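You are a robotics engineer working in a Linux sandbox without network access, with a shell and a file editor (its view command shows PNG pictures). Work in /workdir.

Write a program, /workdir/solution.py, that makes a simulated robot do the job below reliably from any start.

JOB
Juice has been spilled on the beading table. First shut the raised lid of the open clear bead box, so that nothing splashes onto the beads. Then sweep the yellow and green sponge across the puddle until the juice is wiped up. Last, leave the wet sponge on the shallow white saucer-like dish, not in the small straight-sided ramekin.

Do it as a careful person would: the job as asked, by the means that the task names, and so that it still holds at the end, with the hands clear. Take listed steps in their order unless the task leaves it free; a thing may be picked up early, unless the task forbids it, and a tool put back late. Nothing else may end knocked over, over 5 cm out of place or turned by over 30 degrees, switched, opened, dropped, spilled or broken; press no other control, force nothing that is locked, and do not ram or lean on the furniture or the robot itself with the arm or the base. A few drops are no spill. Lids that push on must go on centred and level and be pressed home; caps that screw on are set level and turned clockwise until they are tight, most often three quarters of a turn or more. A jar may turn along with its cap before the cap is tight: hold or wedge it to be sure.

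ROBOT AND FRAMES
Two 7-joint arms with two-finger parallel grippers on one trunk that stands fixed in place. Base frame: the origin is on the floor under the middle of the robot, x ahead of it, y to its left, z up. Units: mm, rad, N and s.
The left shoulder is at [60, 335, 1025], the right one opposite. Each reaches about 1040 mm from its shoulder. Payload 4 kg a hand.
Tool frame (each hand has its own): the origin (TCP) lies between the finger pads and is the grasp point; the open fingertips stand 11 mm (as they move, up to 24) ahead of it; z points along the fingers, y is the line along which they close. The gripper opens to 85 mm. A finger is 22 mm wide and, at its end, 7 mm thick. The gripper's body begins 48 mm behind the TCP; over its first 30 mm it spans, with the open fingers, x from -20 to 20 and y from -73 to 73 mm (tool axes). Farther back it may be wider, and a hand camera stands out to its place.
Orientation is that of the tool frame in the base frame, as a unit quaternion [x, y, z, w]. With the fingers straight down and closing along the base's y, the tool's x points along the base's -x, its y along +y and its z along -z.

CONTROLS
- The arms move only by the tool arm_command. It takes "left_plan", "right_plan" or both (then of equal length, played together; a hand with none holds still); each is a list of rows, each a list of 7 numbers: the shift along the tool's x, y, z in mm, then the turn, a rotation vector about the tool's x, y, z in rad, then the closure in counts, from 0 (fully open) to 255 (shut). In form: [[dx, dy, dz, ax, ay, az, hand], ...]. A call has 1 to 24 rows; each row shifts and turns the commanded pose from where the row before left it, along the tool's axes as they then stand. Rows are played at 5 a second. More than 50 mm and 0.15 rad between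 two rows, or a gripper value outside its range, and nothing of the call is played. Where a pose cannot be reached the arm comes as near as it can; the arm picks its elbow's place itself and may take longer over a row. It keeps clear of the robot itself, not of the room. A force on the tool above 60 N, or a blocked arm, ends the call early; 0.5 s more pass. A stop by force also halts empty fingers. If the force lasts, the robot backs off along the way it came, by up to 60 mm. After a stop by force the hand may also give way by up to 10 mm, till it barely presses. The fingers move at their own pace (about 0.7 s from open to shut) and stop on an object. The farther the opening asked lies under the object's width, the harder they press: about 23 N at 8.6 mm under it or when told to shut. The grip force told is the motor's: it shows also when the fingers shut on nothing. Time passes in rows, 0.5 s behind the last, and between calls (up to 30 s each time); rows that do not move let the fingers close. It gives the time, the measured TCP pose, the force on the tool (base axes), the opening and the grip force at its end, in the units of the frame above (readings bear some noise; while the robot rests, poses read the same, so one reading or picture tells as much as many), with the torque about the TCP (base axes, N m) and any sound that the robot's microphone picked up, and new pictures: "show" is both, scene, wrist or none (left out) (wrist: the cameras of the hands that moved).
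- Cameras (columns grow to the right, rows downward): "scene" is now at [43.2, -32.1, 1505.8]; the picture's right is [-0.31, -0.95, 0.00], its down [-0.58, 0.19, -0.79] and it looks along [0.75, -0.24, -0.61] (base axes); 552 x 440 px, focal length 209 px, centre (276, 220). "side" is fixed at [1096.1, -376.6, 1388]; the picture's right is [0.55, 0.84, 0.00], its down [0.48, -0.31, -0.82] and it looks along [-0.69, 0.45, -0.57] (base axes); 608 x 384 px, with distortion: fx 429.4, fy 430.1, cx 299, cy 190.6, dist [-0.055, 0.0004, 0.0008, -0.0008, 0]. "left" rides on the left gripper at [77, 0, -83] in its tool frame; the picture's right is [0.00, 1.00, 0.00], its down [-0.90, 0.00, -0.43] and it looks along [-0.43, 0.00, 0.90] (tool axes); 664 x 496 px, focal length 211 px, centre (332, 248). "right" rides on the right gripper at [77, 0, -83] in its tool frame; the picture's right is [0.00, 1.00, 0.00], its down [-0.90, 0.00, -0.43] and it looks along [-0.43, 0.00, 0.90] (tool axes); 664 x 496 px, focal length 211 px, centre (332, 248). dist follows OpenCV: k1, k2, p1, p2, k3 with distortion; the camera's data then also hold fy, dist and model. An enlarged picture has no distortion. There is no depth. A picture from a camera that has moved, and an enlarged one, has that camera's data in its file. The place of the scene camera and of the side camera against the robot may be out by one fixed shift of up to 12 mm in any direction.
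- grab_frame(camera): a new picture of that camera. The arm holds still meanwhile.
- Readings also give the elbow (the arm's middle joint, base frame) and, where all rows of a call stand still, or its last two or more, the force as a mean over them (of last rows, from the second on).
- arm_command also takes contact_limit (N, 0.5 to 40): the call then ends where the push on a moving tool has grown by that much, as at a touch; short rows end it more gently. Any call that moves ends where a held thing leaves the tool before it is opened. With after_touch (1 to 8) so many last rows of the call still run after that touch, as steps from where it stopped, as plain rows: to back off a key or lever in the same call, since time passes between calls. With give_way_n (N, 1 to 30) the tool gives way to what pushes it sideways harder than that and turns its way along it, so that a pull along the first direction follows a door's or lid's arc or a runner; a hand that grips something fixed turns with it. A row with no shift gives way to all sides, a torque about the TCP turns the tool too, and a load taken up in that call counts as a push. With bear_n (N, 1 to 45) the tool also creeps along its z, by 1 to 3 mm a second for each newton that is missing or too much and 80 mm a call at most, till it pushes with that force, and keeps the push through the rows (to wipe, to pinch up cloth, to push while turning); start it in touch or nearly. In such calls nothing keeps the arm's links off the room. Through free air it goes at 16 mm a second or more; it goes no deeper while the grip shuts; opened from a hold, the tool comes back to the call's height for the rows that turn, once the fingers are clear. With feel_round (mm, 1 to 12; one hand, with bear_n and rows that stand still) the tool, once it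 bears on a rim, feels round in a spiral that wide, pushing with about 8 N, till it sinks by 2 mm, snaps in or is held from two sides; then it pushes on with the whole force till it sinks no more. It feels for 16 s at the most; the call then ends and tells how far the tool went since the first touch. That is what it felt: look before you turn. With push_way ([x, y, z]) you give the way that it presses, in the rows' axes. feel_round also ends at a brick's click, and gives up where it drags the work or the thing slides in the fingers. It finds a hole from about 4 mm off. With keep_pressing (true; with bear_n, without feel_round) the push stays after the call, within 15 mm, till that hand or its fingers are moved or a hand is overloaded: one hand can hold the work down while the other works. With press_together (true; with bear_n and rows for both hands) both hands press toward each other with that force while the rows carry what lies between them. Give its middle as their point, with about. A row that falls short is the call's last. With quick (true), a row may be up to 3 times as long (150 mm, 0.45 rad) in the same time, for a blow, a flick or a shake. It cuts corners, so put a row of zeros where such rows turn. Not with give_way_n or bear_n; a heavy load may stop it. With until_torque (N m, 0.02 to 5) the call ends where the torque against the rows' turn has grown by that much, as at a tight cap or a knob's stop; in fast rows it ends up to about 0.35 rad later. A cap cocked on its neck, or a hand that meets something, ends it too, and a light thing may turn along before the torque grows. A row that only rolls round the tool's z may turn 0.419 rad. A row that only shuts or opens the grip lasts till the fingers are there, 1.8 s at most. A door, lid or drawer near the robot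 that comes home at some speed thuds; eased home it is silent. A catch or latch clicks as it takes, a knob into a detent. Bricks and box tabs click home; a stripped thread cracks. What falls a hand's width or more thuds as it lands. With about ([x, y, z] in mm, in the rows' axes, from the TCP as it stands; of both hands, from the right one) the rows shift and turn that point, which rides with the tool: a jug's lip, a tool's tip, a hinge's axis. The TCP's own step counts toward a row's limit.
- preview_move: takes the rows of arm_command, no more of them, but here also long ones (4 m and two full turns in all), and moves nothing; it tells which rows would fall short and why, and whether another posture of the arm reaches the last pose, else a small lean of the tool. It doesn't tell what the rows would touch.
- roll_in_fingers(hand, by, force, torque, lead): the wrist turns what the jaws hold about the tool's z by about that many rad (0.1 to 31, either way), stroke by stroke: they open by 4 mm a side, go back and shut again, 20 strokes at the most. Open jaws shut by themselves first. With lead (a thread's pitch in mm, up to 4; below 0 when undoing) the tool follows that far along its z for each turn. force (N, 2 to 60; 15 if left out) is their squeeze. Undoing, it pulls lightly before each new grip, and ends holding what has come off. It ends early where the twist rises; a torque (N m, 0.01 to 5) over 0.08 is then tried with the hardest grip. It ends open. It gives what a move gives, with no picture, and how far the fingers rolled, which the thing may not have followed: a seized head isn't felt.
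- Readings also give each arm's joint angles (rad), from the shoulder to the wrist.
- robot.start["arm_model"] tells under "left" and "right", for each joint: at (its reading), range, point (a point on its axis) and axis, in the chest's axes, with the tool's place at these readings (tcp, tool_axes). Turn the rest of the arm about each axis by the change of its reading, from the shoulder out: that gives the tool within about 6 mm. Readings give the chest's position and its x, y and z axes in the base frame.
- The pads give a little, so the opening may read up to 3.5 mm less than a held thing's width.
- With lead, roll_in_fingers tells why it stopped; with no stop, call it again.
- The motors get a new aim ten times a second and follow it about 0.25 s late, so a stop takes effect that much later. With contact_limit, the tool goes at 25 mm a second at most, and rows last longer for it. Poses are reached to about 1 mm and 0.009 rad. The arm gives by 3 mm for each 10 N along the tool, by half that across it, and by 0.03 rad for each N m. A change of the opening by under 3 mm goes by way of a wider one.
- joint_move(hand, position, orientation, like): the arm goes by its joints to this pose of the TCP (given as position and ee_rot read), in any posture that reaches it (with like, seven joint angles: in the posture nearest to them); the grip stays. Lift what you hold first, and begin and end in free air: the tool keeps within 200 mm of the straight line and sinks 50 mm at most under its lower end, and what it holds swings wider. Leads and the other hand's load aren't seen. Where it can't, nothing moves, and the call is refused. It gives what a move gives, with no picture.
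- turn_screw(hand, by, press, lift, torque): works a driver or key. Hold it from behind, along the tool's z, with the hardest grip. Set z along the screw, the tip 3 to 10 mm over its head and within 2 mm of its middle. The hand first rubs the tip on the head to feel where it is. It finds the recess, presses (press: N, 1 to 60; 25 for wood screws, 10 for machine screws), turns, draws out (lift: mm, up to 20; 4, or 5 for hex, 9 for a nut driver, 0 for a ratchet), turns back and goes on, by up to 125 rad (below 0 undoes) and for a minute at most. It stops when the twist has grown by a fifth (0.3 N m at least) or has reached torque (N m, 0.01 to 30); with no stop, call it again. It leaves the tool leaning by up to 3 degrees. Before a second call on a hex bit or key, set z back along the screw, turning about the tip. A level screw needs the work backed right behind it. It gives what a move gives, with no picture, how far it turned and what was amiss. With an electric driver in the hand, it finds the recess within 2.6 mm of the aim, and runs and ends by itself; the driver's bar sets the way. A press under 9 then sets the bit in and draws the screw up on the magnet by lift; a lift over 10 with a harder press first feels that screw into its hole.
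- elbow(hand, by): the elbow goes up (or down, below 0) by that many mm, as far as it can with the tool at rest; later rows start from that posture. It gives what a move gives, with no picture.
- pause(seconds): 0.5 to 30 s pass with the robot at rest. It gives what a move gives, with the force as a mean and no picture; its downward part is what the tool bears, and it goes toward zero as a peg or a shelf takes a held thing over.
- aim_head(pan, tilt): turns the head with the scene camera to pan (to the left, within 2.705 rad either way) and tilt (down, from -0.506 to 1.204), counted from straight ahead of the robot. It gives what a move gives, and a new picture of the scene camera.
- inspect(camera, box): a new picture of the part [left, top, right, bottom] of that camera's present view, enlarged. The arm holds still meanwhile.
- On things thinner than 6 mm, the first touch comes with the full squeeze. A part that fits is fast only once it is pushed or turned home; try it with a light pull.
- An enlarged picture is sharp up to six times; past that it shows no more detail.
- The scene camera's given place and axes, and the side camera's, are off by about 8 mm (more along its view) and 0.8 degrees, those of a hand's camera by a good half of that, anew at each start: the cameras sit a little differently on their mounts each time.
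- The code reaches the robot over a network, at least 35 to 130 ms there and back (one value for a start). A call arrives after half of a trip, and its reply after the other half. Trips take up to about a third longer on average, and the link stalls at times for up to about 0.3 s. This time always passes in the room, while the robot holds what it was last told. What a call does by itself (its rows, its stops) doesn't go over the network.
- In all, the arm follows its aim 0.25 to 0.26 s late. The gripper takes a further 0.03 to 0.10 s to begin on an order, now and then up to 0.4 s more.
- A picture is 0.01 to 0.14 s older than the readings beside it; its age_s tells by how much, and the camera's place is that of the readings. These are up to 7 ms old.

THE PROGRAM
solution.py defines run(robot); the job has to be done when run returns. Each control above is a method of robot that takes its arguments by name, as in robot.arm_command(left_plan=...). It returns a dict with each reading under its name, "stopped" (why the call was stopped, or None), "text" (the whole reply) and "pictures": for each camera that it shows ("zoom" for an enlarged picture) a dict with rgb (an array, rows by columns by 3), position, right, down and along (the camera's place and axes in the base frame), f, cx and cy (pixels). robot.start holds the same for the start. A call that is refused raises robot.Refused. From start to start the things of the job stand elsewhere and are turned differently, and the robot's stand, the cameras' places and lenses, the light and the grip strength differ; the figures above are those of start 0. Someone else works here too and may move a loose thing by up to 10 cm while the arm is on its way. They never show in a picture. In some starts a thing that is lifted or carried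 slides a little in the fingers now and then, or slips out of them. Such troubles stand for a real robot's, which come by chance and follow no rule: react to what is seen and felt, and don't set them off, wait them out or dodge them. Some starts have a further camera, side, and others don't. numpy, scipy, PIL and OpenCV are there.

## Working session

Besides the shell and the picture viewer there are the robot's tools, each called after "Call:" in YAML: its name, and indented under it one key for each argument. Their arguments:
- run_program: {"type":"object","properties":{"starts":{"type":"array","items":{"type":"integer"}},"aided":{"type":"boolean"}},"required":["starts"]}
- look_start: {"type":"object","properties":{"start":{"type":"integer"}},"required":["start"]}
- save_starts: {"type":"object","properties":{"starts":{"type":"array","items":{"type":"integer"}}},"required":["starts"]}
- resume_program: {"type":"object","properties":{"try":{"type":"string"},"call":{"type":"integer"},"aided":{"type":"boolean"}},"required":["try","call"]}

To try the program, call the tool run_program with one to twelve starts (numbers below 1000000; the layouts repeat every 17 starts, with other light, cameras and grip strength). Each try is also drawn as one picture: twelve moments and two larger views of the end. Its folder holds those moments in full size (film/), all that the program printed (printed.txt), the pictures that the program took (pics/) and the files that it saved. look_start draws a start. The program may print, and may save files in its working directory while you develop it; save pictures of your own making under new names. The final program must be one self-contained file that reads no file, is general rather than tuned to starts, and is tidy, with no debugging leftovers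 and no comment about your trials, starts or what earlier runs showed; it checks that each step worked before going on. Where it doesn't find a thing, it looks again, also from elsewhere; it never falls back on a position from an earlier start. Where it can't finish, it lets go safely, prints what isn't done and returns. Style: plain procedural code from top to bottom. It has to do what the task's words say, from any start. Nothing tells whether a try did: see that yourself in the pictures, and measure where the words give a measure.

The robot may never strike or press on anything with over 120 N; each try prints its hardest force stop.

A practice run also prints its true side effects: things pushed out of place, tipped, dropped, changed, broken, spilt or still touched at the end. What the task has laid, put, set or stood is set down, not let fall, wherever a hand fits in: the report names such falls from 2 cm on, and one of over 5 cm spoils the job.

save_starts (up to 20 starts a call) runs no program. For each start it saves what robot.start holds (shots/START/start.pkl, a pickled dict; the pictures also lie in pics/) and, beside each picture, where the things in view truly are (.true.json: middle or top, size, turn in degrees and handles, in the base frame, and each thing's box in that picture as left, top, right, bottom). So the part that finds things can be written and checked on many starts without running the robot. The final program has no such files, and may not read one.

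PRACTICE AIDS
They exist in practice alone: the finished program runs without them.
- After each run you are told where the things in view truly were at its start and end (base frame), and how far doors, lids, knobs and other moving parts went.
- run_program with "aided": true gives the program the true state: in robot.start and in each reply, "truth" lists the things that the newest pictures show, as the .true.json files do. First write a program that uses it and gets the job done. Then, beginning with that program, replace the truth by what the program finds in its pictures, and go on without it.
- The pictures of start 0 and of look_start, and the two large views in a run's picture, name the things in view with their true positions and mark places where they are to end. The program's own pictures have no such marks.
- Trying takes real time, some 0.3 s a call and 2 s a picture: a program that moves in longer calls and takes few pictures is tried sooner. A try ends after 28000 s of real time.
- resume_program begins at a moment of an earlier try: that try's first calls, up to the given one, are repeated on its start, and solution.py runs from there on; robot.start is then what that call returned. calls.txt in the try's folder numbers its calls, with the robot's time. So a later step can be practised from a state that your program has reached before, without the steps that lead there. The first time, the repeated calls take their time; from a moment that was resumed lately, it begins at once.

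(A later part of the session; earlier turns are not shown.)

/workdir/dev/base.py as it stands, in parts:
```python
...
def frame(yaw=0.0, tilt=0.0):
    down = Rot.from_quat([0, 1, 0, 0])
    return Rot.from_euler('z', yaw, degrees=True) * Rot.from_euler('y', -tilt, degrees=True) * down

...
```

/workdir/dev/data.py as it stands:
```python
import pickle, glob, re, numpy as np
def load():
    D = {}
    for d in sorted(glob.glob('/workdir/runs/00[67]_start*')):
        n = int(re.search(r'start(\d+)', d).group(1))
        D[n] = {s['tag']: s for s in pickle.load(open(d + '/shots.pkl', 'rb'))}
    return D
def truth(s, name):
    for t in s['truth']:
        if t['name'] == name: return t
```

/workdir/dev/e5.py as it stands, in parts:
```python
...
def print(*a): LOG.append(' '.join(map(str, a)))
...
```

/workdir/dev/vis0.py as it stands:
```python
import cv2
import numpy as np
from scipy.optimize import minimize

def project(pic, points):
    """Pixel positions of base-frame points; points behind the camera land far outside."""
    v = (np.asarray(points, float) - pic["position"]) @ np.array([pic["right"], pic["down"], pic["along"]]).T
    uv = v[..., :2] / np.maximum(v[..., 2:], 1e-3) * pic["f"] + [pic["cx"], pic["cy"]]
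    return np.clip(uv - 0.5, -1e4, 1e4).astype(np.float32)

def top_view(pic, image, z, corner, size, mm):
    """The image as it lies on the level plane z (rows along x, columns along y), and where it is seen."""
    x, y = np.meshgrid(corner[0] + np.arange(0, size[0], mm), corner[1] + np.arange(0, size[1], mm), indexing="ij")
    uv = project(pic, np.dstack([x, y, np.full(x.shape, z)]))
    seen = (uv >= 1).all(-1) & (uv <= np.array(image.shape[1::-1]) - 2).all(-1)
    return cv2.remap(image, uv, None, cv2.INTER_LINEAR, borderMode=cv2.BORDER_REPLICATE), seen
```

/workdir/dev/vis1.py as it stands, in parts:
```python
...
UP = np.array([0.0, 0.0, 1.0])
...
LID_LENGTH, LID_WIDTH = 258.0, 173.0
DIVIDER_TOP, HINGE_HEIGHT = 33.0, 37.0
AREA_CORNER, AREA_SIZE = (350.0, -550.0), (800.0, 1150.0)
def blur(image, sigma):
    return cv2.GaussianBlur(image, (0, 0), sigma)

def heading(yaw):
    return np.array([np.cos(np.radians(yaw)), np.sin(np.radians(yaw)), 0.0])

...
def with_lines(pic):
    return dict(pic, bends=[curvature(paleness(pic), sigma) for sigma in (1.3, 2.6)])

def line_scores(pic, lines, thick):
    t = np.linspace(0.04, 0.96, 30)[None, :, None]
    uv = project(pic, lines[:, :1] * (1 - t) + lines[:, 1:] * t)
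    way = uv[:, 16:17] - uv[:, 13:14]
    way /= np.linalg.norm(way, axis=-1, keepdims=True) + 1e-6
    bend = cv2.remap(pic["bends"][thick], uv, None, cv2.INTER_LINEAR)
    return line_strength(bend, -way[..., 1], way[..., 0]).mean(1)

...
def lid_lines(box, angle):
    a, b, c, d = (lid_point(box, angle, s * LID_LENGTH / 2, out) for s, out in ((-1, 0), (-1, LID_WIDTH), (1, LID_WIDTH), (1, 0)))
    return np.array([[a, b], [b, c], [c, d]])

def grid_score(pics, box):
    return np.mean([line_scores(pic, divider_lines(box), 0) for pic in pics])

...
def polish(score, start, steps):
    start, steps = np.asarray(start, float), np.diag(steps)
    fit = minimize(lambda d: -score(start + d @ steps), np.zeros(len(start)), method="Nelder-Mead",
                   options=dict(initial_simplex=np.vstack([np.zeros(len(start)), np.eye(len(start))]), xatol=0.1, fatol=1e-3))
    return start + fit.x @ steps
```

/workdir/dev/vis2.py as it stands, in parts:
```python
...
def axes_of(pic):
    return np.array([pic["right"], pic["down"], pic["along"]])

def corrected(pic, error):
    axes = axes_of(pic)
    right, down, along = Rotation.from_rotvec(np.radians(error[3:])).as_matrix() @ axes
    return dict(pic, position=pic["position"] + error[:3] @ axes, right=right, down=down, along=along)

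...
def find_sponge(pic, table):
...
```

View /tmp/a.png

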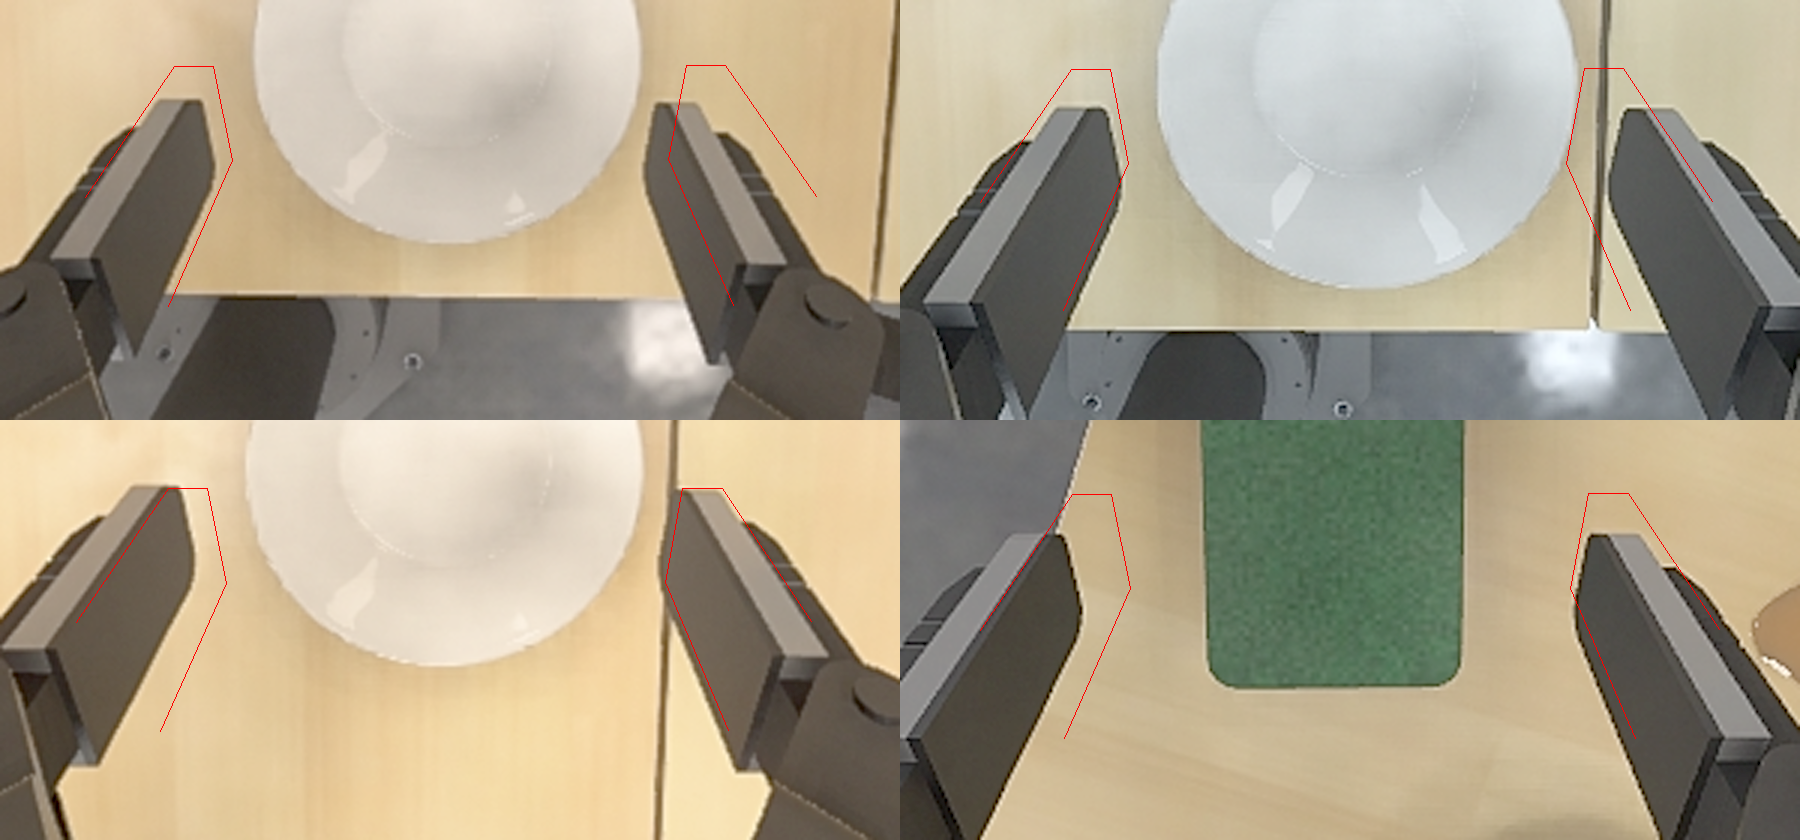

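```bash
cd /workdir/dev && cat > vis4.py <<'EOF'
from vis2 import *
def mount_of(reading, hand, pic):
    p, R = np.array(reading[hand + '_position']), Rotation.from_quat(reading[hand + '_ee_rot'])
    return dict(pic, position=R.inv().apply(pic['position'] - p), **{k: R.inv().apply(pic[k]) for k in ('right', 'down', 'along')})

def camera_shift(mount, images):
    """How far the hand camera truly sits from its told place (camera axes), by the outline of the open finger pads."""
    light = blur(np.log(np.mean([rgb.max(2) for rgb in images], 0) + 15).astype(np.float32), 1.0)
    slope = np.dstack([cv2.Sobel(light, -1, 1, 0), cv2.Sobel(light, -1, 0, 1)]) / 8
    pad = np.array([[11, 49.5, -2], [11, 49.5, 11], [11, 42.5, 11], [-11, 42.5, 11], [-11, 42.5, -15]])
    t = np.linspace(0.2, 0.8, 6)[:, None]
    points, normals = [], []
    for side in (1, -1):
        corners = pad * [1, side, 1]
        for a, b in zip(corners, corners[1:]):
            way = np.diff(project(mount, [a, b]), axis=0)[0]
            points += list(a + t * (b - a))
            normals += [side * np.array([-way[1], way[0]]) / np.linalg.norm(way)] * len(t)
    best = np.zeros(3)
    for span, step in ((np.array([14, 14, 20]), 1.0), (np.array([2, 2, 3]), 0.25)):
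        shifts = best + np.stack(np.meshgrid(*[np.arange(-s, s + step / 2, step * k) for s, k in zip(span, (1, 1, 2))]), -1).reshape(-1, 3)
        uv = project(mount, np.array(points) - (shifts @ axes_of(mount))[:, None])
        scores = np.tanh(np.sum(cv2.remap(slope, uv, None, cv2.INTER_LINEAR) * normals, -1) / 0.2).mean(1)
        best = shifts[scores.argmax()]
    return best, scores.max()
EOF
python3 - <<'EOF'
from data import *; from vis4 import *
import time, json, glob
D=load(); np.set_printoptions(precision=1,suppress=True,linewidth=200)
E=[];B=[]
for n in D:
    out=[]
    d=glob.glob(f'/workdir/runs/00[67]_start{n}')[0]
    st={h:cv2.imread(f'{d}/pics/000_{h}.png')[...,::-1] for h in('left','right')}
    s=D[n]['dish']; m=mount_of(s['read'],'right',s['pic'])
    e1,q1=camera_shift(m,[s['pic']['rgb']]); e,q=camera_shift(m,[st['right']])
    for k in ('R2','hover'):
        s=D[n][k]; t=truth(s,'sponge'); r=find_sponge(corrected(s['pic'],np.r_[e,0,0,0]),740)
        d=r[0]-t['centre'][:2]
        R=Rotation.from_quat(s['read']['right_ee_rot']); y=R.apply([0,1,0])[:2]
        out.append(np.array([d@[y[1],-y[0]],d@y,r[2],r[3]]))
    E.append(np.r_[out[0],out[1]])
    s=D[n]['L1']; m=dict(mount_of(s['read'],'left',s['pic']),f=211.1,cx=332,cy=248)
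    el,ql=camera_shift(m,[st['left']])
    P=truth(D[n]['L2'],'far bead box lid')['pivot']
    pics=[with_lines(corrected(D[n][k]['pic'],np.r_[el,0,0,0])) for k in ('L1','L2')]
    c=polish(lambda b:grid_score(pics,b),[P[0],P[1]+87,740,0],[2,2,2,1])-[P[0],P[1]+87,740,0]; B.append(c)
    print(n,e1,e,round(q1,2),round(q,2),out[1],'|',el,round(ql,2),c)
print(np.mean(E,0),np.std(E,0),np.mean(B,0),np.std(B,0))
EOF
```

```text
17 [ 4.2 -6.2 -3.5] [ 4.2 -6.8 -3.5] 0.66 0.66 [-2.5  0.4 91.5 62.5] | [-2.8  1.5  0. ] 0.7 [ 2.6 -0.   2.8 -0.4]
18 [ 3.8 -2.  -2. ] [ 3.8 -2.  -1.5] 0.63 0.61 [-1.6 -0.5 91.2 60.8] | [-0.8 -3.  -5.5] 0.69 [ 1.5 -1.7  1.7  0.4]
19 [ 1.8  0.2 -1.5] [ 2.  -0.2 -1. ] 0.53 0.68 [-1.   0.6 92.4 62.2] | [-5.2  1.5  6.5] 0.68 [ 1.4 -2.   2.1  0. ]
20 [ 0.2 -0.2  8.5] [ 0.2 -0.2  8.5] 0.7 0.71 [-1.1 -0.  93.1 63.5] | [3.5 1.5 0. ] 0.64 [-0.6  4.2  1.1 -0.8]
21 [3.5 1.8 5.5] [3.5 1.8 5.5] 0.64 0.71 [-1.2 -1.9 92.7 63.5] | [-2.  -1.5 -3. ] 0.73 [-1.9 -2.5 -1.2 -0.3]
22 [ 4.2 -4.8 12. ] [ 4.2 -4.8 12. ] 0.62 0.72 [-2.1  0.7 93.5 63.3] | [ 4.8 -4.8  3.5] 0.64 [0.7 1.2 1.4 0.1]
23 [ 5.2 -0.8 -8. ] [ 5.2 -0.2 -8. ] 0.73 0.65 [-2.1  0.3 92.3 62.6] | [ 0.2 -2.2 -3. ] 0.62 [ 0.3 -1.3  1.1 -0.4]
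24 [ 4.8 -0.8 -1.5] [ 4.8 -0.8 -1.5] 0.74 0.79 [-2.5  0.6 92.8 62.6] | [ 3.  -2.   3.5] 0.71 [-0.2 -1.6  0.8  0.3]
25 [-2.2 -0.5  7. ] [-2.2 -0.5  7.5] 0.66 0.67 [-2.2  0.6 92.7 63.1] | [-1.8 -0.5  6.5] 0.7 [3.4 4.5 3.6 0.1]
26 [-1.   2.2  3. ] [-1.   2.2  3. ] 0.69 0.77 [-1.4  0.5 93.  63.8] | [-2.5 -2.8 -1. ] 0.72 [2.6 0.3 2.7 0.1]
27 [-3.  -9.2 -0.5] [-3.  -9.2 -0.5] 0.62 0.67 [-2.7 -1.8 90.9 62.4] | [-1.   0.2 -7.5] 0.77 [-0.9 -0.1 -2.1  0.5]
28 [-6.  -4.5  7.5] [-5.8 -4.2  8. ] 0.68 0.67 [-2.1 -0.4 92.4 62.9] | [-1.2 -2.  -5. ] 0.59 [0.1 0.9 1.3 0.2]
29 [-3. -4. 11.] [-3.  -3.8 11. ] 0.65 0.68 [-0.8 -1.5 93.8 63.7] | [ -0.2  -5.5 -10. ] 0.6 [ 0.6 -3.9  1.4 -0.4]
30 [-1.5  4.5  1. ] [-1.5  4.2  1. ] 0.67 0.58 [-1.6  0.5 92.  62.4] | [-1.8 -1.5  6. ] 0.72 [ 1.1 -1.2  1.5  0.4]
31 [ 1.2 -2.8  5. ] [ 1.2 -2.8  5. ] 0.66 0.76 [-1.4 -1.3 93.1 63. ] | [ 1.   1.8 -1. ] 0.78 [ 1.5 -0.7  3.8 -0.1]
32 [ 2.5 -5.5  6. ] [ 2.5 -5.2  6. ] 0.68 0.69 [-0.9 -1.2 92.5 63. ] | [-6.  -0.2 -0.5] 0.73 [ 0.   9.5  2.4 -0.4]
33 [-1.  -0.2  0.5] [-0.8 -0.2  0.5] 0.6 0.68 [-0.5  0.  92.7 62.3] | [-1.8 -7.2 -0.5] 0.61 [ 3.1 -1.7  2.6 -0.3]
[-1.2 -0.2 92.8 62.8 -1.6 -0.3 92.5 62.8] [1.6 2.  1.  1.  0.7 0.9 0.7 0.7] [ 0.9  0.2  1.6 -0.1] [1.4 3.1 1.5 0.4]
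```

```bash
cd /workdir/dev && sed -i 's/pad = np.array(\[\[11, 49.5, -2\], \[11, 49.5, 11\], \[11, 42.5, 11\], \[-11, 42.5, 11\], \[-11, 42.5, -15\]\])/pad = np.array([[11, 49.5, -2], [11, 49.5, 9.5], [11, 42.5, 9.5], [-11, 42.5, 9.5], [-11, 42.5, -15]])/' vis4.py && cat > prep.py <<'EOF'
from data import *; from vis4 import *
import glob
def loadc():
    D=load()
    for n in D:
        d=glob.glob(f'/workdir/runs/00[67]_start{n}')[0]
        e={}
        for h,k in (('left','L1'),('right','R1')):
            s=D[n][k]; m=dict(mount_of(s['read'],h,s['pic']),f=211.1,cx=332,cy=248)
            e[h]=camera_shift(m,[cv2.imread(f'{d}/pics/000_{h}.png')[...,::-1]])[0]
        for s in D[n].values(): s['pic']=corrected(s['pic'],np.r_[e[s['cam']],0,0,0])
    return D
if __name__=='__main__': pickle.dump(loadc(),open('/tmp/D.pkl','wb'))
EOF
python3 prep.py; python3 - <<'EOF'
from data import *; from vis4 import *
import time
D=pickle.load(open('/tmp/D.pkl','rb')); np.set_printoptions(precision=2,suppress=True,linewidth=200)
def table_height(first, second):
    grains = [np.log(pic["rgb"][..., 1:].mean(2, dtype=np.float32) + 10) for pic in (first, second)]
    def match(z):
        layers, both = [], True
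        for pic, grain in zip((first, second), grains):
            view, seen = top_view(pic, blur(grain,1), z, AREA_CORNER, AREA_SIZE, 2.5)
            detail = blur(view, 1) - blur(view, 4)
            layers.append(detail / np.sqrt(blur(detail ** 2, 5) + 1e-5))
            both = both & seen
        return (layers[0] * layers[1])[both].mean() if both.sum() > 5000 else -1
    Z=np.arange(600.0, 900.0, 5.0); M=np.array([match(z) for z in Z]); z=Z[M.argmax()]
    z = max(z + np.arange(-5.0, 5.5, 1.0), key=match)
    return z, match(z), M[abs(Z-z)>17].max()
E=[];B=[]
for n in D:
    t0=time.time()
    P=truth(D[n]['L2'],'far bead box lid')['pivot']
    pics=[with_lines(D[n][k]['pic']) for k in ('L1','L2')]
    c=polish(lambda b:grid_score(pics,b),[P[0],P[1]+87,740,0],[2,2,2,1])-[P[0],P[1]+87,740,0]; B.append(c)
    s=D[n]['hover']; t=truth(s,'sponge'); r=find_sponge(s['pic'],740); d=r[0]-t['centre'][:2]
    R=Rotation.from_quat(s['read']['right_ee_rot']); y=R.apply([0,1,0])[:2]; E.append([d@[y[1],-y[0]],d@y,r[2],r[3]])
    print(n,np.array(table_height(*pics)),np.array(table_height(D[n]['R1']['pic'],D[n]['R2']['pic'])),c,round(time.time()-t0,1))
print(np.mean(E,0),np.std(E,0),np.mean(B,0),np.std(B,0))
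EOF
```

```text
17 [743.     0.42   0.24] [744.     0.51   0.41] [ 2.15 -0.07  4.48 -0.42] 3.9
18 [742.     0.39   0.24] [740.     0.47   0.39] [ 0.98 -1.87  3.11  0.36] 3.1
19 [741.     0.41   0.21] [744.     0.52   0.43] [ 0.78 -2.11  2.75  0.04] 4.3
20 [740.     0.41   0.23] [742.     0.37   0.31] [-0.93 -4.64  1.68 -0.9 ] 3.3
21 [738.     0.36   0.18] [732.     0.48   0.39] [-2.27 -2.46  0.28 -0.2 ] 4.2
22 [744.     0.43   0.24] [743.     0.51   0.39] [-0.03  1.22  3.42 -0.01] 3.1
23 [740.     0.49   0.28] [744.     0.4    0.33] [ 0.26 -1.29  2.07 -0.4 ] 4.4
24 [739.     0.41   0.2 ] [744.     0.48   0.4 ] [-0.42 -1.56  1.91  0.28] 3.2
25 [741.     0.41   0.2 ] [741.     0.49   0.41] [3.1  4.47 5.01 0.09] 3.3
26 [740.     0.42   0.2 ] [745.     0.49   0.4 ] [1.93 0.36 3.79 0.15] 3.4
27 [739.     0.35   0.15] [746.     0.48   0.4 ] [-1.3  -0.11 -1.04  0.51] 3.4
28 [743.     0.45   0.26] [744.     0.52   0.41] [-0.06  0.89  3.36  0.11] 4.0
29 [741.     0.42   0.28] [743.     0.48   0.39] [ 0.19 -3.86  3.04 -0.44] 3.3
30 [738.     0.45   0.29] [750.     0.39   0.31] [ 0.36 -1.2   2.81  0.38] 3.8
31 [743.     0.42   0.22] [745.     0.48   0.39] [ 1.06 -0.62  4.93 -0.03] 3.2
32 [740.     0.48   0.3 ] [734.     0.39   0.32] [-0.61  9.34  4.68 -0.39] 4.1
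33 [744.     0.42   0.22] [751.     0.51   0.41] [ 2.69 -1.67  4.32 -0.31] 3.5
[-0.8  -0.09 93.5  63.45] [0.62 1.18 1.01 0.82] [ 0.46 -0.3   2.98 -0.07] [1.39 3.14 1.59 0.36]
```

```bash
cd /workdir/dev && sed -i 's/9\.5\]/10]/g' vis4.py && python3 prep.py && sed -i 's/DIVIDER_TOP, HINGE_HEIGHT = 33.0, 37.0/DIVIDER_TOP, HINGE_HEIGHT = 35.0, 37.0/' vis1.py && cat > t1.py <<'EOF'
from data import *; from vis4 import *
import vis1, time
D=pickle.load(open('/tmp/D.pkl','rb')); np.set_printoptions(precision=2,suppress=True,linewidth=200)
def lid_scores(pics, box, angle):
    return np.mean([line_scores(pic, lid_lines(box, angle), 1) for pic in pics],0)
F=[]
for n in D:
    P=truth(D[n]['L2'],'far bead box lid')['pivot']
    pics=[with_lines(D[n][k]['pic']) for k in ('L1','L2')]
    c=polish(lambda b:grid_score(pics,b),[P[0],P[1]+87,740,0],[2,2,2,1])
    # free fit of lid geometry
    def sc(p):
        a,w,l,h,dy=p
        u,v=heading(c[3]),heading(c[3]+90); H=c[:3]+h*UP-dy*v; r=np.cos(np.radians(a))*v+np.sin(np.radians(a))*UP
        A,B,C,E=H-u*l/2,H-u*l/2+w*r,H+u*l/2+w*r,H+u*l/2
        return np.mean([line_scores(pic,np.array([[A,B],[B,C],[C,E]]),1) for pic in pics])
    f=polish(sc,[100,173,258,37,87],[1,3,3,2,2]); F.append(f)
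    A=np.arange(20,120,1.); S=np.array([lid_scores(pics,c,a) for a in A]); m=S@[.3,.5,.2]; bad=np.where(abs(A-100)>8,m,-1).argmax(); g=np.where(abs(A-100)<=8,m,-1).argmax()
    print(n,f,round(sc(f),2),A[g],S[g],A[bad],S[bad])
print(np.median(F,0))
EOF
python3 t1.py
```

```text
17 [ 96.79 191.22 263.59  34.07  90.97] 0.33 101.0 [0.15 0.25 0.18] 66.0 [0.39 0.41 0.02]
18 [100.69 172.51 255.7   33.72  86.39] 0.53 100.0 [0.86 0.51 0.03] 73.0 [ 0.45  0.26 -0.06]
19 [100.52 171.16 258.5   34.84  88.91] 0.64 101.0 [0.87 0.54 0.29] 90.0 [ 0.68  0.27 -0.05]
20 [100.07 174.48 260.56  37.38  86.39] 0.5 101.0 [0.83 0.48 0.04] 21.0 [ 0.07  0.37 -0.09]
21 [101.3  171.01 258.33  36.92  87.07] 0.63 101.0 [0.85 0.64 0.37] 91.0 [0.66 0.23 0.02]
22 [101.17 170.64 256.59  36.07  87.32] 0.55 101.0 [0.83 0.63 0.09] 90.0 [ 0.18  0.29 -0.17]
23 [100.12 174.34 260.11  36.58  86.21] 0.42 100.0 [0.9  0.25 0.08] 86.0 [ 0.43  0.23 -0.04]
24 [100.49 171.15 256.81  34.96  88.73] 0.58 100.0 [ 0.89  0.49 -0.03] 20.0 [ 0.46  0.4  -0.1 ]
25 [101.85 173.34 257.39  29.49  87.66] 0.63 101.0 [ 0.82  0.51 -0.02] 68.0 [ 0.49  0.48 -0.07]
26 [ 99.59 173.64 261.66  41.26  87.4 ] 0.57 100.0 [0.88 0.54 0.02] 20.0 [ 0.41  0.41 -0.13]
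27 [101.34 172.19 257.05  37.33  86.18] 0.6 101.0 [0.88 0.54 0.33] 91.0 [0.9  0.18 0.04]
28 [101.25 172.78 257.48  32.48  86.22] 0.54 101.0 [0.77 0.64 0.14] 74.0 [ 0.01  0.48 -0.09]
29 [ 97.14 163.93 259.71  39.84  99.73] 0.42 103.0 [0.75 0.58 0.07] 45.0 [ 0.3   0.48 -0.07]
30 [100.54 167.7  257.06  34.84  89.59] 0.44 100.0 [0.89 0.23 0.06] 85.0 [ 0.46  0.24 -0.06]
31 [ 99.83 175.11 261.23  37.    86.57] 0.56 100.0 [0.87 0.54 0.05] 68.0 [ 0.49  0.42 -0.1 ]
32 [103.79 174.66 267.22  37.01  80.26] 0.25 105.0 [ 0.3   0.49 -0.08] 27.0 [ 0.05  0.47 -0.07]
33 [ 99.38 174.88 260.93  36.2   87.71] 0.59 100.0 [0.84 0.56 0.17] 91.0 [ 0.68  0.28 -0.06]
[100.52 172.78 258.5   36.2   87.32]
```

```bash
cd /workdir/dev && python3 - <<'EOF'
from data import *; from vis4 import *
D=pickle.load(open('/tmp/D.pkl','rb')); ims=[]
for n in (17,32):
    P=truth(D[n]['L2'],'far bead box lid')['pivot']
    pics=[with_lines(D[n][k]['pic']) for k in ('L1','L2')]
    c=polish(lambda b:grid_score(pics,b),[P[0],P[1]+87,740,0],[2,2,2,1])
    for pic in pics:
        im=pic['rgb'].copy()
        for l in lid_lines(c,100):
            for t in np.linspace(0,1,8): cv2.circle(im,tuple(np.int32(project(pic,l[0]*(1-t)+l[1]*t))),1,(255,0,0),-1)
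        ims.append(im)
cv2.imwrite('/tmp/a.png',np.vstack([np.hstack(ims[i:i+2]) for i in range(0,4,2)])[...,::-1])
EOF
```

```text
(no output)
```

View /tmp/a.png

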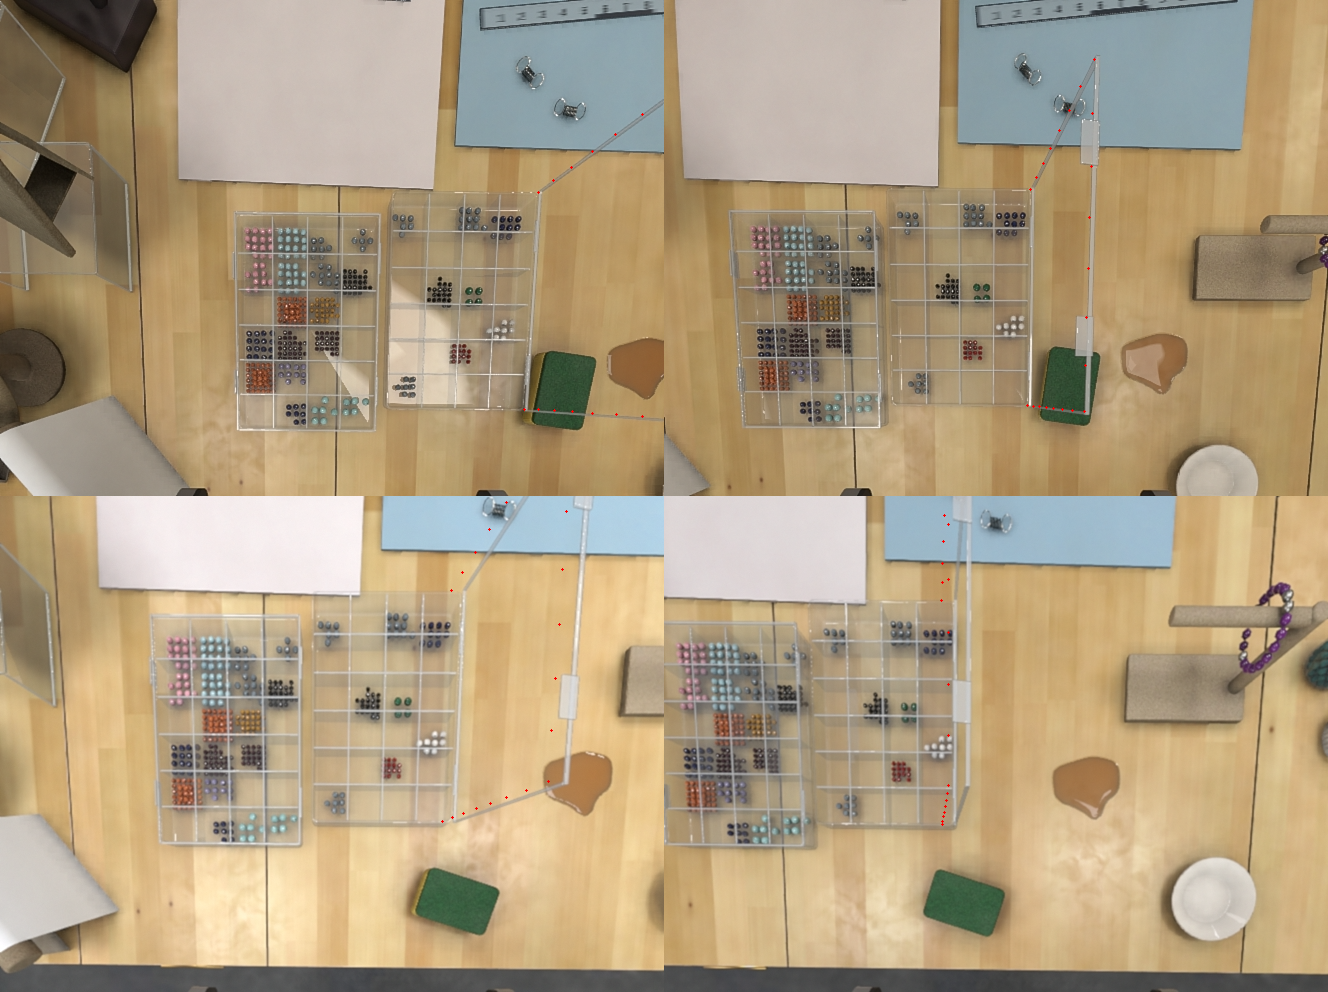

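```bash
mkdir -p /workdir/src && cd /workdir/src && cat > p0_head.py <<'EOF'
"""Shut the open bead box, wipe up the juice with the sponge and leave the sponge on the dish.

The left hand shuts the lid and the right hand works the sponge. Lengths are in mm, angles in degrees.
A box is [x, y, table height, yaw of its hinge]; the box lies to the left of that heading.
"""
from types import SimpleNamespace

import cv2
import numpy as np
from scipy.optimize import minimize
from scipy.spatial.transform import Rotation

UP = np.array([0.0, 0.0, 1.0])
SHOULDER = {"left": np.array([60.0, 335.0, 1025.0]), "right": np.array([60.0, -335.0, 1025.0])}
PARK = {"left": np.array([400.0, 340.0, 1140.0]), "right": np.array([400.0, -340.0, 1140.0])}
AREA_CORNER, AREA_SIZE = np.array([350.0, -600.0]), (800.0, 1200.0)     # what the arms can reach
ABOVE_FINGERS = [141, 0, 523, 285]                                      # of a hand camera's picture

# Sizes of the things.
CELL, DIVIDER_TOP = 42.3, 35.0
LID_LENGTH, LID_WIDTH, HINGE_HEIGHT, LID_TOP = 258.0, 173.0, 37.0, 39.5
SPONGE_LENGTH, SPONGE_WIDTH, SPONGE_HEIGHT = 92.0, 62.0, 31.0
DISH_RADIUS, DISH_HEIGHT = 55.0, 23.0

EOF
cat > p1_vision.py <<'EOF'

# ---------------------------------------------------------------- geometry of pictures

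def heading(yaw):
    return np.array([np.cos(np.radians(yaw)), np.sin(np.radians(yaw)), 0.0])


def blur(image, sigma):
    return cv2.GaussianBlur(np.float32(image), (0, 0), sigma)


def disc(diameter):
    return cv2.getStructuringElement(cv2.MORPH_ELLIPSE, (diameter, diameter))


def slope(image):
    """The change per pixel to the right and downward."""
    return np.dstack([cv2.Sobel(image, -1, 1, 0), cv2.Sobel(image, -1, 0, 1)]) / 8


def axes_of(pic):
    return np.array([pic["right"], pic["down"], pic["along"]])


def project(pic, points):
    """The pixels of these points; those behind the camera land far outside."""
    seen = (np.asarray(points, float) - pic["position"]) @ axes_of(pic).T
    pixels = seen[..., :2] / np.maximum(seen[..., 2:], 1e-3) * pic["f"] + [pic["cx"], pic["cy"]]
    return np.float32(np.clip(pixels - 0.5, -1e4, 1e4))


def inside(pic, pixels):
    return ((pixels >= 2) & (pixels <= np.array(pic["rgb"].shape[1::-1]) - 3)).all(-1)


def on_plane(pic, pixels, z):
    """The points at height z that these pixels show."""
    rays = np.column_stack([(pixels + 0.5 - [pic["cx"], pic["cy"]]) / pic["f"], np.ones(len(pixels))]) @ axes_of(pic)
    return pic["position"] + rays * (z - pic["position"][2]) / np.minimum(rays[:, 2:], -1e-3)


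def top_view(pic, image, z, mm, corner=AREA_CORNER, size=AREA_SIZE):
    """The image as it lies at height z (rows along x, columns along y), and the mask of what the picture covers."""
    x, y = np.meshgrid(corner[0] + np.arange(0, size[0], mm), corner[1] + np.arange(0, size[1], mm), indexing="ij")
    pixels = project(pic, np.dstack([x, y, np.full(x.shape, z)]))
    return cv2.remap(np.float32(image), pixels, None, cv2.INTER_LINEAR, borderMode=cv2.BORDER_REPLICATE), inside(pic, pixels)


def polish(score, start, steps):
    """The nearby parameters with the best score."""
    count = len(start)
    options = dict(initial_simplex=np.vstack([np.zeros(count), np.eye(count)]), xatol=0.1, fatol=1e-3)
    fit = minimize(lambda d: -score(start + d * steps), np.zeros(count), method="Nelder-Mead", options=options)
    return start + fit.x * steps


def camera_shift(mount):
    """How far a hand camera sits from its told place (camera axes), by the outline of the open finger pads.

    mount is a picture of that camera whose place and axes are given in the tool frame.
    """
    edges = slope(blur(np.log(mount["rgb"].max(2) + 15.0), 1.0))
    pad = np.array([[11, 49.5, -2], [11, 49.5, 10], [11, 42.5, 10], [-11, 42.5, 10], [-11, 42.5, -15]])
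    points, normals = [], []
    for side in (1, -1):
        corners = pad * [1, side, 1]
        for a, b in zip(corners, corners[1:]):
            way = np.diff(project(mount, [a, b]), axis=0)[0]
            for t in np.linspace(0.2, 0.8, 6):
                points.append(a + t * (b - a))
                normals.append(side * np.array([-way[1], way[0]]) / np.linalg.norm(way))
    best = np.zeros(3)
    for step, count in ((1.0, 14), (0.25, 8)):
        shifts = best + (np.indices([2 * count + 1] * 3).reshape(3, -1).T - count) * step * np.array([1, 1, 1.6])
        pixels = project(mount, np.array(points) - (shifts @ axes_of(mount))[:, None])
        scores = np.tanh(np.sum(cv2.remap(edges, pixels, None, cv2.INTER_LINEAR) * normals, -1) / 0.2).mean(1)
        best = shifts[scores.argmax()]
    return best if scores.max() > 0.35 else None


def table_height(first, second):
    """The height at which the grain in two pictures lines up, or None."""
    grains = [blur(np.log(pic["rgb"][..., 1:].mean(2) + 10), 1) for pic in (first, second)]

    def match(z):
        product, both = 1, True
        for pic, grain in zip((first, second), grains):
            view, seen = top_view(pic, grain, z, 2.5)
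            detail = blur(view, 1) - blur(view, 4)
            product, both = product * detail / np.sqrt(blur(detail ** 2, 5) + 1e-5), both & seen
        return product[both].mean() if both.sum() > 5000 else 0

    z = max(np.arange(600.0, 900.0, 5.0), key=match)
    z = max(z + np.arange(-5.0, 6.0), key=match)
    return z if match(z) > 0.2 else None


# ---------------------------------------------------------------- the clear box: thin grey lines

def greyness(pic):
    rgb = blur(pic["rgb"], 0.6)
    return (rgb.min(2) - rgb.max(2)) / (rgb.min(2) + rgb.max(2) + 20)


def curvature(image, sigma):
    smooth = blur(image, sigma)
    return -sigma ** 2 / 4 * np.dstack([cv2.Sobel(smooth, -1, *order) for order in ((2, 0), (1, 1), (0, 2))])


def ridge(bend, nx, ny):
    """Near 1 on a line whose normal in the image is (nx, ny), near 0 on plain ground."""
    return np.tanh((bend[..., 0] * nx * nx + 2 * bend[..., 1] * nx * ny + bend[..., 2] * ny * ny) / 0.02)


def with_ridges(pic):
    grey = greyness(pic)
    return dict(pic, thin=curvature(grey, 1.2), thick=curvature(grey, 2.6))


def line_scores(pics, lines, kind):
    """How plainly each of these lines in space shows in the pictures."""
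    t = np.linspace(0.04, 0.96, 30)[:, None]
    total, count = 0, 0
    for pic in pics:
        pixels = project(pic, lines[:, :1] * (1 - t) + lines[:, 1:] * t)
        way = pixels[:, 16:17] - pixels[:, 13:14]
        way /= np.linalg.norm(way, axis=-1, keepdims=True) + 1e-6
        seen = inside(pic, pixels)
        strength = ridge(cv2.remap(pic[kind], pixels, None, cv2.INTER_LINEAR), -way[..., 1], way[..., 0])
        total, count = total + (strength * seen).sum(1), count + seen.sum(1)
    return total / np.maximum(count, 0.6 * len(t) * len(pics))


def divider_lines(box):
    """The tops of the five dividers across the box and the three along it."""
    u, v = CELL * heading(box[3]), CELL * heading(box[3] + 90)
    middle = box[:3] + DIVIDER_TOP * UP
    return middle + np.array([[i * u - 2 * v, i * u + 2 * v] for i in range(-2, 3)]
                             + [[i * v - 3 * u, i * v + 3 * u] for i in range(-1, 2)])


def lid_point(box, angle, along, out):
    """The point of the lid that lies so far along the hinge from its middle, and so far out from it."""
    across = heading(box[3] + 90)
    hinge = box[:3] + HINGE_HEIGHT * UP - LID_WIDTH / 2 * across
    return hinge + along * heading(box[3]) + out * (np.cos(np.radians(angle)) * across + np.sin(np.radians(angle)) * UP)


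def lid_corners(box, angle):
    return np.array([lid_point(box, angle, end * LID_LENGTH / 2, out)
                     for end, out in ((-1, 0), (-1, LID_WIDTH), (1, LID_WIDTH), (1, 0))])


def grid_score(pics, box):
    return line_scores(pics, divider_lines(box), "thin").mean()


def lid_score(pics, box, angle, kind="thick"):
    """How plainly the lid's three free edges show at this angle; all of them have to."""
    corners = lid_corners(box, angle)
    scores = line_scores(pics, np.stack([corners[:-1], corners[1:]], 1), kind)
    return (scores.mean() + scores.min()) / 2


def fit_grid(pics, box):
    return polish(lambda b: grid_score(pics, b), box, np.array([2, 2, 2, 1]))


def grid_candidates(pics, table):
    """The places and turns at which a box's dividers match best."""
    mm = 2.0
    bends = []
    for pic in pics:
        view, seen = top_view(pic, greyness(pic), table + DIVIDER_TOP, mm)
        bends.append(curvature(view, 1.2) * seen[..., None])
    best = np.zeros(bends[0].shape[:2])
    best_yaw = np.zeros_like(best)
    for yaw in np.arange(-90.0, 90.0, 2.0):
        lines = divider_lines(np.array([0, 0, 0, yaw]))[..., 1::-1] / mm + 80
        score = 0
        for group, normal in ((lines[:5], heading(yaw)), (lines[5:], heading(yaw + 90))):
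            stencil = cv2.polylines(np.zeros((161, 161), np.uint8), np.int32(group * 16), False, 255, 1, cv2.LINE_AA, 4)
            strength = np.float32(np.mean([ridge(bend, normal[1], normal[0]) for bend in bends], 0))
            score = score + cv2.filter2D(strength, -1, np.float32(stencil / stencil.sum() / 2))
        best_yaw[score > best] = yaw
        best = np.maximum(best, score)
    peaks = map(tuple, np.argwhere((best == cv2.dilate(best, disc(21))) & (best > 0.2)))
    return [np.array([*(AREA_CORNER + mm * np.array(peak)), table, best_yaw[peak]])
            for peak in sorted(peaks, key=lambda peak: -best[peak])[:10]]


def find_open_box(pics, table):
    """The box whose lid stands up and the lid's angle, or None."""
    best, best_score = None, 0
    for grid in grid_candidates(pics, table):
        grid = fit_grid(pics, grid)
        for box in (grid, grid + [0, 0, 0, 180]):
            angle = max(np.arange(50.0, 119.0), key=lambda a: lid_score(pics, box, a))
            lid, dividers = lid_score(pics, box, angle), grid_score(pics, box)
            if lid > 0.22 and dividers > 0.35 and lid + dividers > best_score:
                best, best_score = (box, angle), lid + dividers
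    return best

EOF
cd ../dev; cat > t2.py <<'EOF'
from data import *
import time
exec(open('../src/p0_head.py').read()+open('../src/p1_vision.py').read())
D=pickle.load(open('/tmp/D.pkl','rb')); np.set_printoptions(precision=2,suppress=True,linewidth=200)
for n in D:
    P=truth(D[n]['L2'],'far bead box lid')['pivot']; T=np.array([P[0],P[1]+87,740,0])
    pics=[with_ridges(D[n][k]['pic']) for k in ('L1','L2')]
    z=table_height(*pics); res=[]
    for g in grid_candidates(pics,z):
        g=fit_grid(pics,g)
        for b in (g,g+[0,0,0,180]):
            a=max(np.arange(50.,119),key=lambda a:lid_score(pics,b,a)); res.append(np.array([lid_score(pics,b,a),grid_score(pics,b),a,*(b-T)]))
    res.sort(key=lambda r:-r[0]-r[1]); b=res[0][3:]+T
    pre=[with_ridges(D[n]['pre']['pic'])]; bp=fit_grid(pre,b)
    shut=[with_ridges(D[n]['L4']['pic'])]; bs=fit_grid(shut,b)
    print(n,z,res[0],res[1][:2],'fl',round(max(r[0] for r in res if np.hypot(r[3],r[4])>60 or r[6]>90),2),'pre',np.array([grid_score(pre,b),grid_score(pre,bp)]),'shut',np.array([grid_score(shut,bs),lid_score(shut,bs,0,'thin'),lid_score(pics,b,0,'thin'),max(lid_score(shut,bs,a) for a in range(50,119))]))
EOF
python3 t2.py
```

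```text
17 743.0 [  0.81   0.67 101.     2.14  -0.14   1.84  -0.41] [0.15 0.64] fl 0.15 pre [0.74 0.77] shut [0.8  0.69 0.15 0.3 ]
18 742.0 [  0.74   0.64 100.     1.2   -1.81   0.49   0.36] [0.26 0.59] fl 0.27 pre [0.66 0.67] shut [0.73 0.69 0.19 0.29]
19 741.0 [  0.8    0.66 100.     0.82  -2.12   0.93   0.01] [0.18 0.59] fl 0.18 pre [0.67 0.68] shut [0.67 0.59 0.13 0.29]
20 740.0 [  0.8    0.38 101.    -0.98  -4.55  -0.85  -0.93] [0.15 0.37] fl 0.12 pre [0.   0.48] shut [0.48 0.49 0.09 0.27]
21 737.0 [  0.57   0.64 101.    -2.14  -2.47  -2.8   -0.21] [0.16 0.64] fl 0.21 pre [0.78 0.8 ] shut [0.84 0.79 0.12 0.29]
22 743.0 [  0.75   0.75 101.     0.26   1.25   0.82   0.05] [0.22 0.66] fl 0.27 pre [0.66 0.74] shut [0.77 0.66 0.11 0.27]
23 739.0 [  0.72   0.73 101.     0.34  -1.35  -0.23  -0.37] [0.2  0.66] fl 0.21 pre [0.58 0.72] shut [0.76 0.75 0.24 0.24]
24 739.0 [  0.74   0.7  100.    -0.46  -1.55  -0.78   0.28] [0.22 0.59] fl 0.22 pre [0.67 0.68] shut [0.73 0.57 0.28 0.21]
25 741.0 [  0.78   0.69 101.     3.07   4.45   2.22   0.11] [0.26 0.59] fl 0.26 pre [0.31 0.71] shut [0.69 0.53 0.34 0.28]
26 740.0 [  0.82   0.74 101.     2.11   0.38   1.12   0.14] [0.23 0.69] fl 0.23 pre [0.41 0.76] shut [0.79 0.67 0.31 0.27]
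27 738.0 [  0.54   0.49 101.    -1.45  -0.2   -3.32   0.46] [0.19 0.45] fl 0.21 pre [0.58 0.77] shut [0.79 0.7  0.17 0.31]
28 742.0 [  0.79   0.71 101.     0.04   0.98   0.74   0.18] [0.24 0.64] fl 0.26 pre [0.63 0.71] shut [0.76 0.72 0.14 0.29]
29 740.0 [  0.75   0.63 100.     0.55  -3.71  -0.9   -0.46] [0.17 0.57] fl 0.28 pre [0.41 0.59] shut [0.61 0.44 0.23 0.23]
30 738.0 [  0.69   0.64 100.     0.61  -1.34   0.83   0.37] [0.21 0.58] fl 0.21 pre [0.49 0.71] shut [0.77 0.65 0.16 0.29]
31 743.0 [  0.8    0.79 101.     1.34  -0.69   2.76  -0.04] [0.23 0.72] fl 0.23 pre [0.6  0.79] shut [0.83 0.71 0.32 0.29]
32 739.0 [  0.79   0.67 101.     1.06  -4.09  -1.24  -0.35] [0.25 0.59] fl 0.28 pre [0.4  0.69] shut [0.71 0.64 0.19 0.27]
33 743.0 [  0.81   0.72 101.     2.8   -1.75   1.95  -0.31] [0.19 0.68] fl 0.21 pre [0.68 0.75] shut [0.78 0.7  0.22 0.3 ]
```

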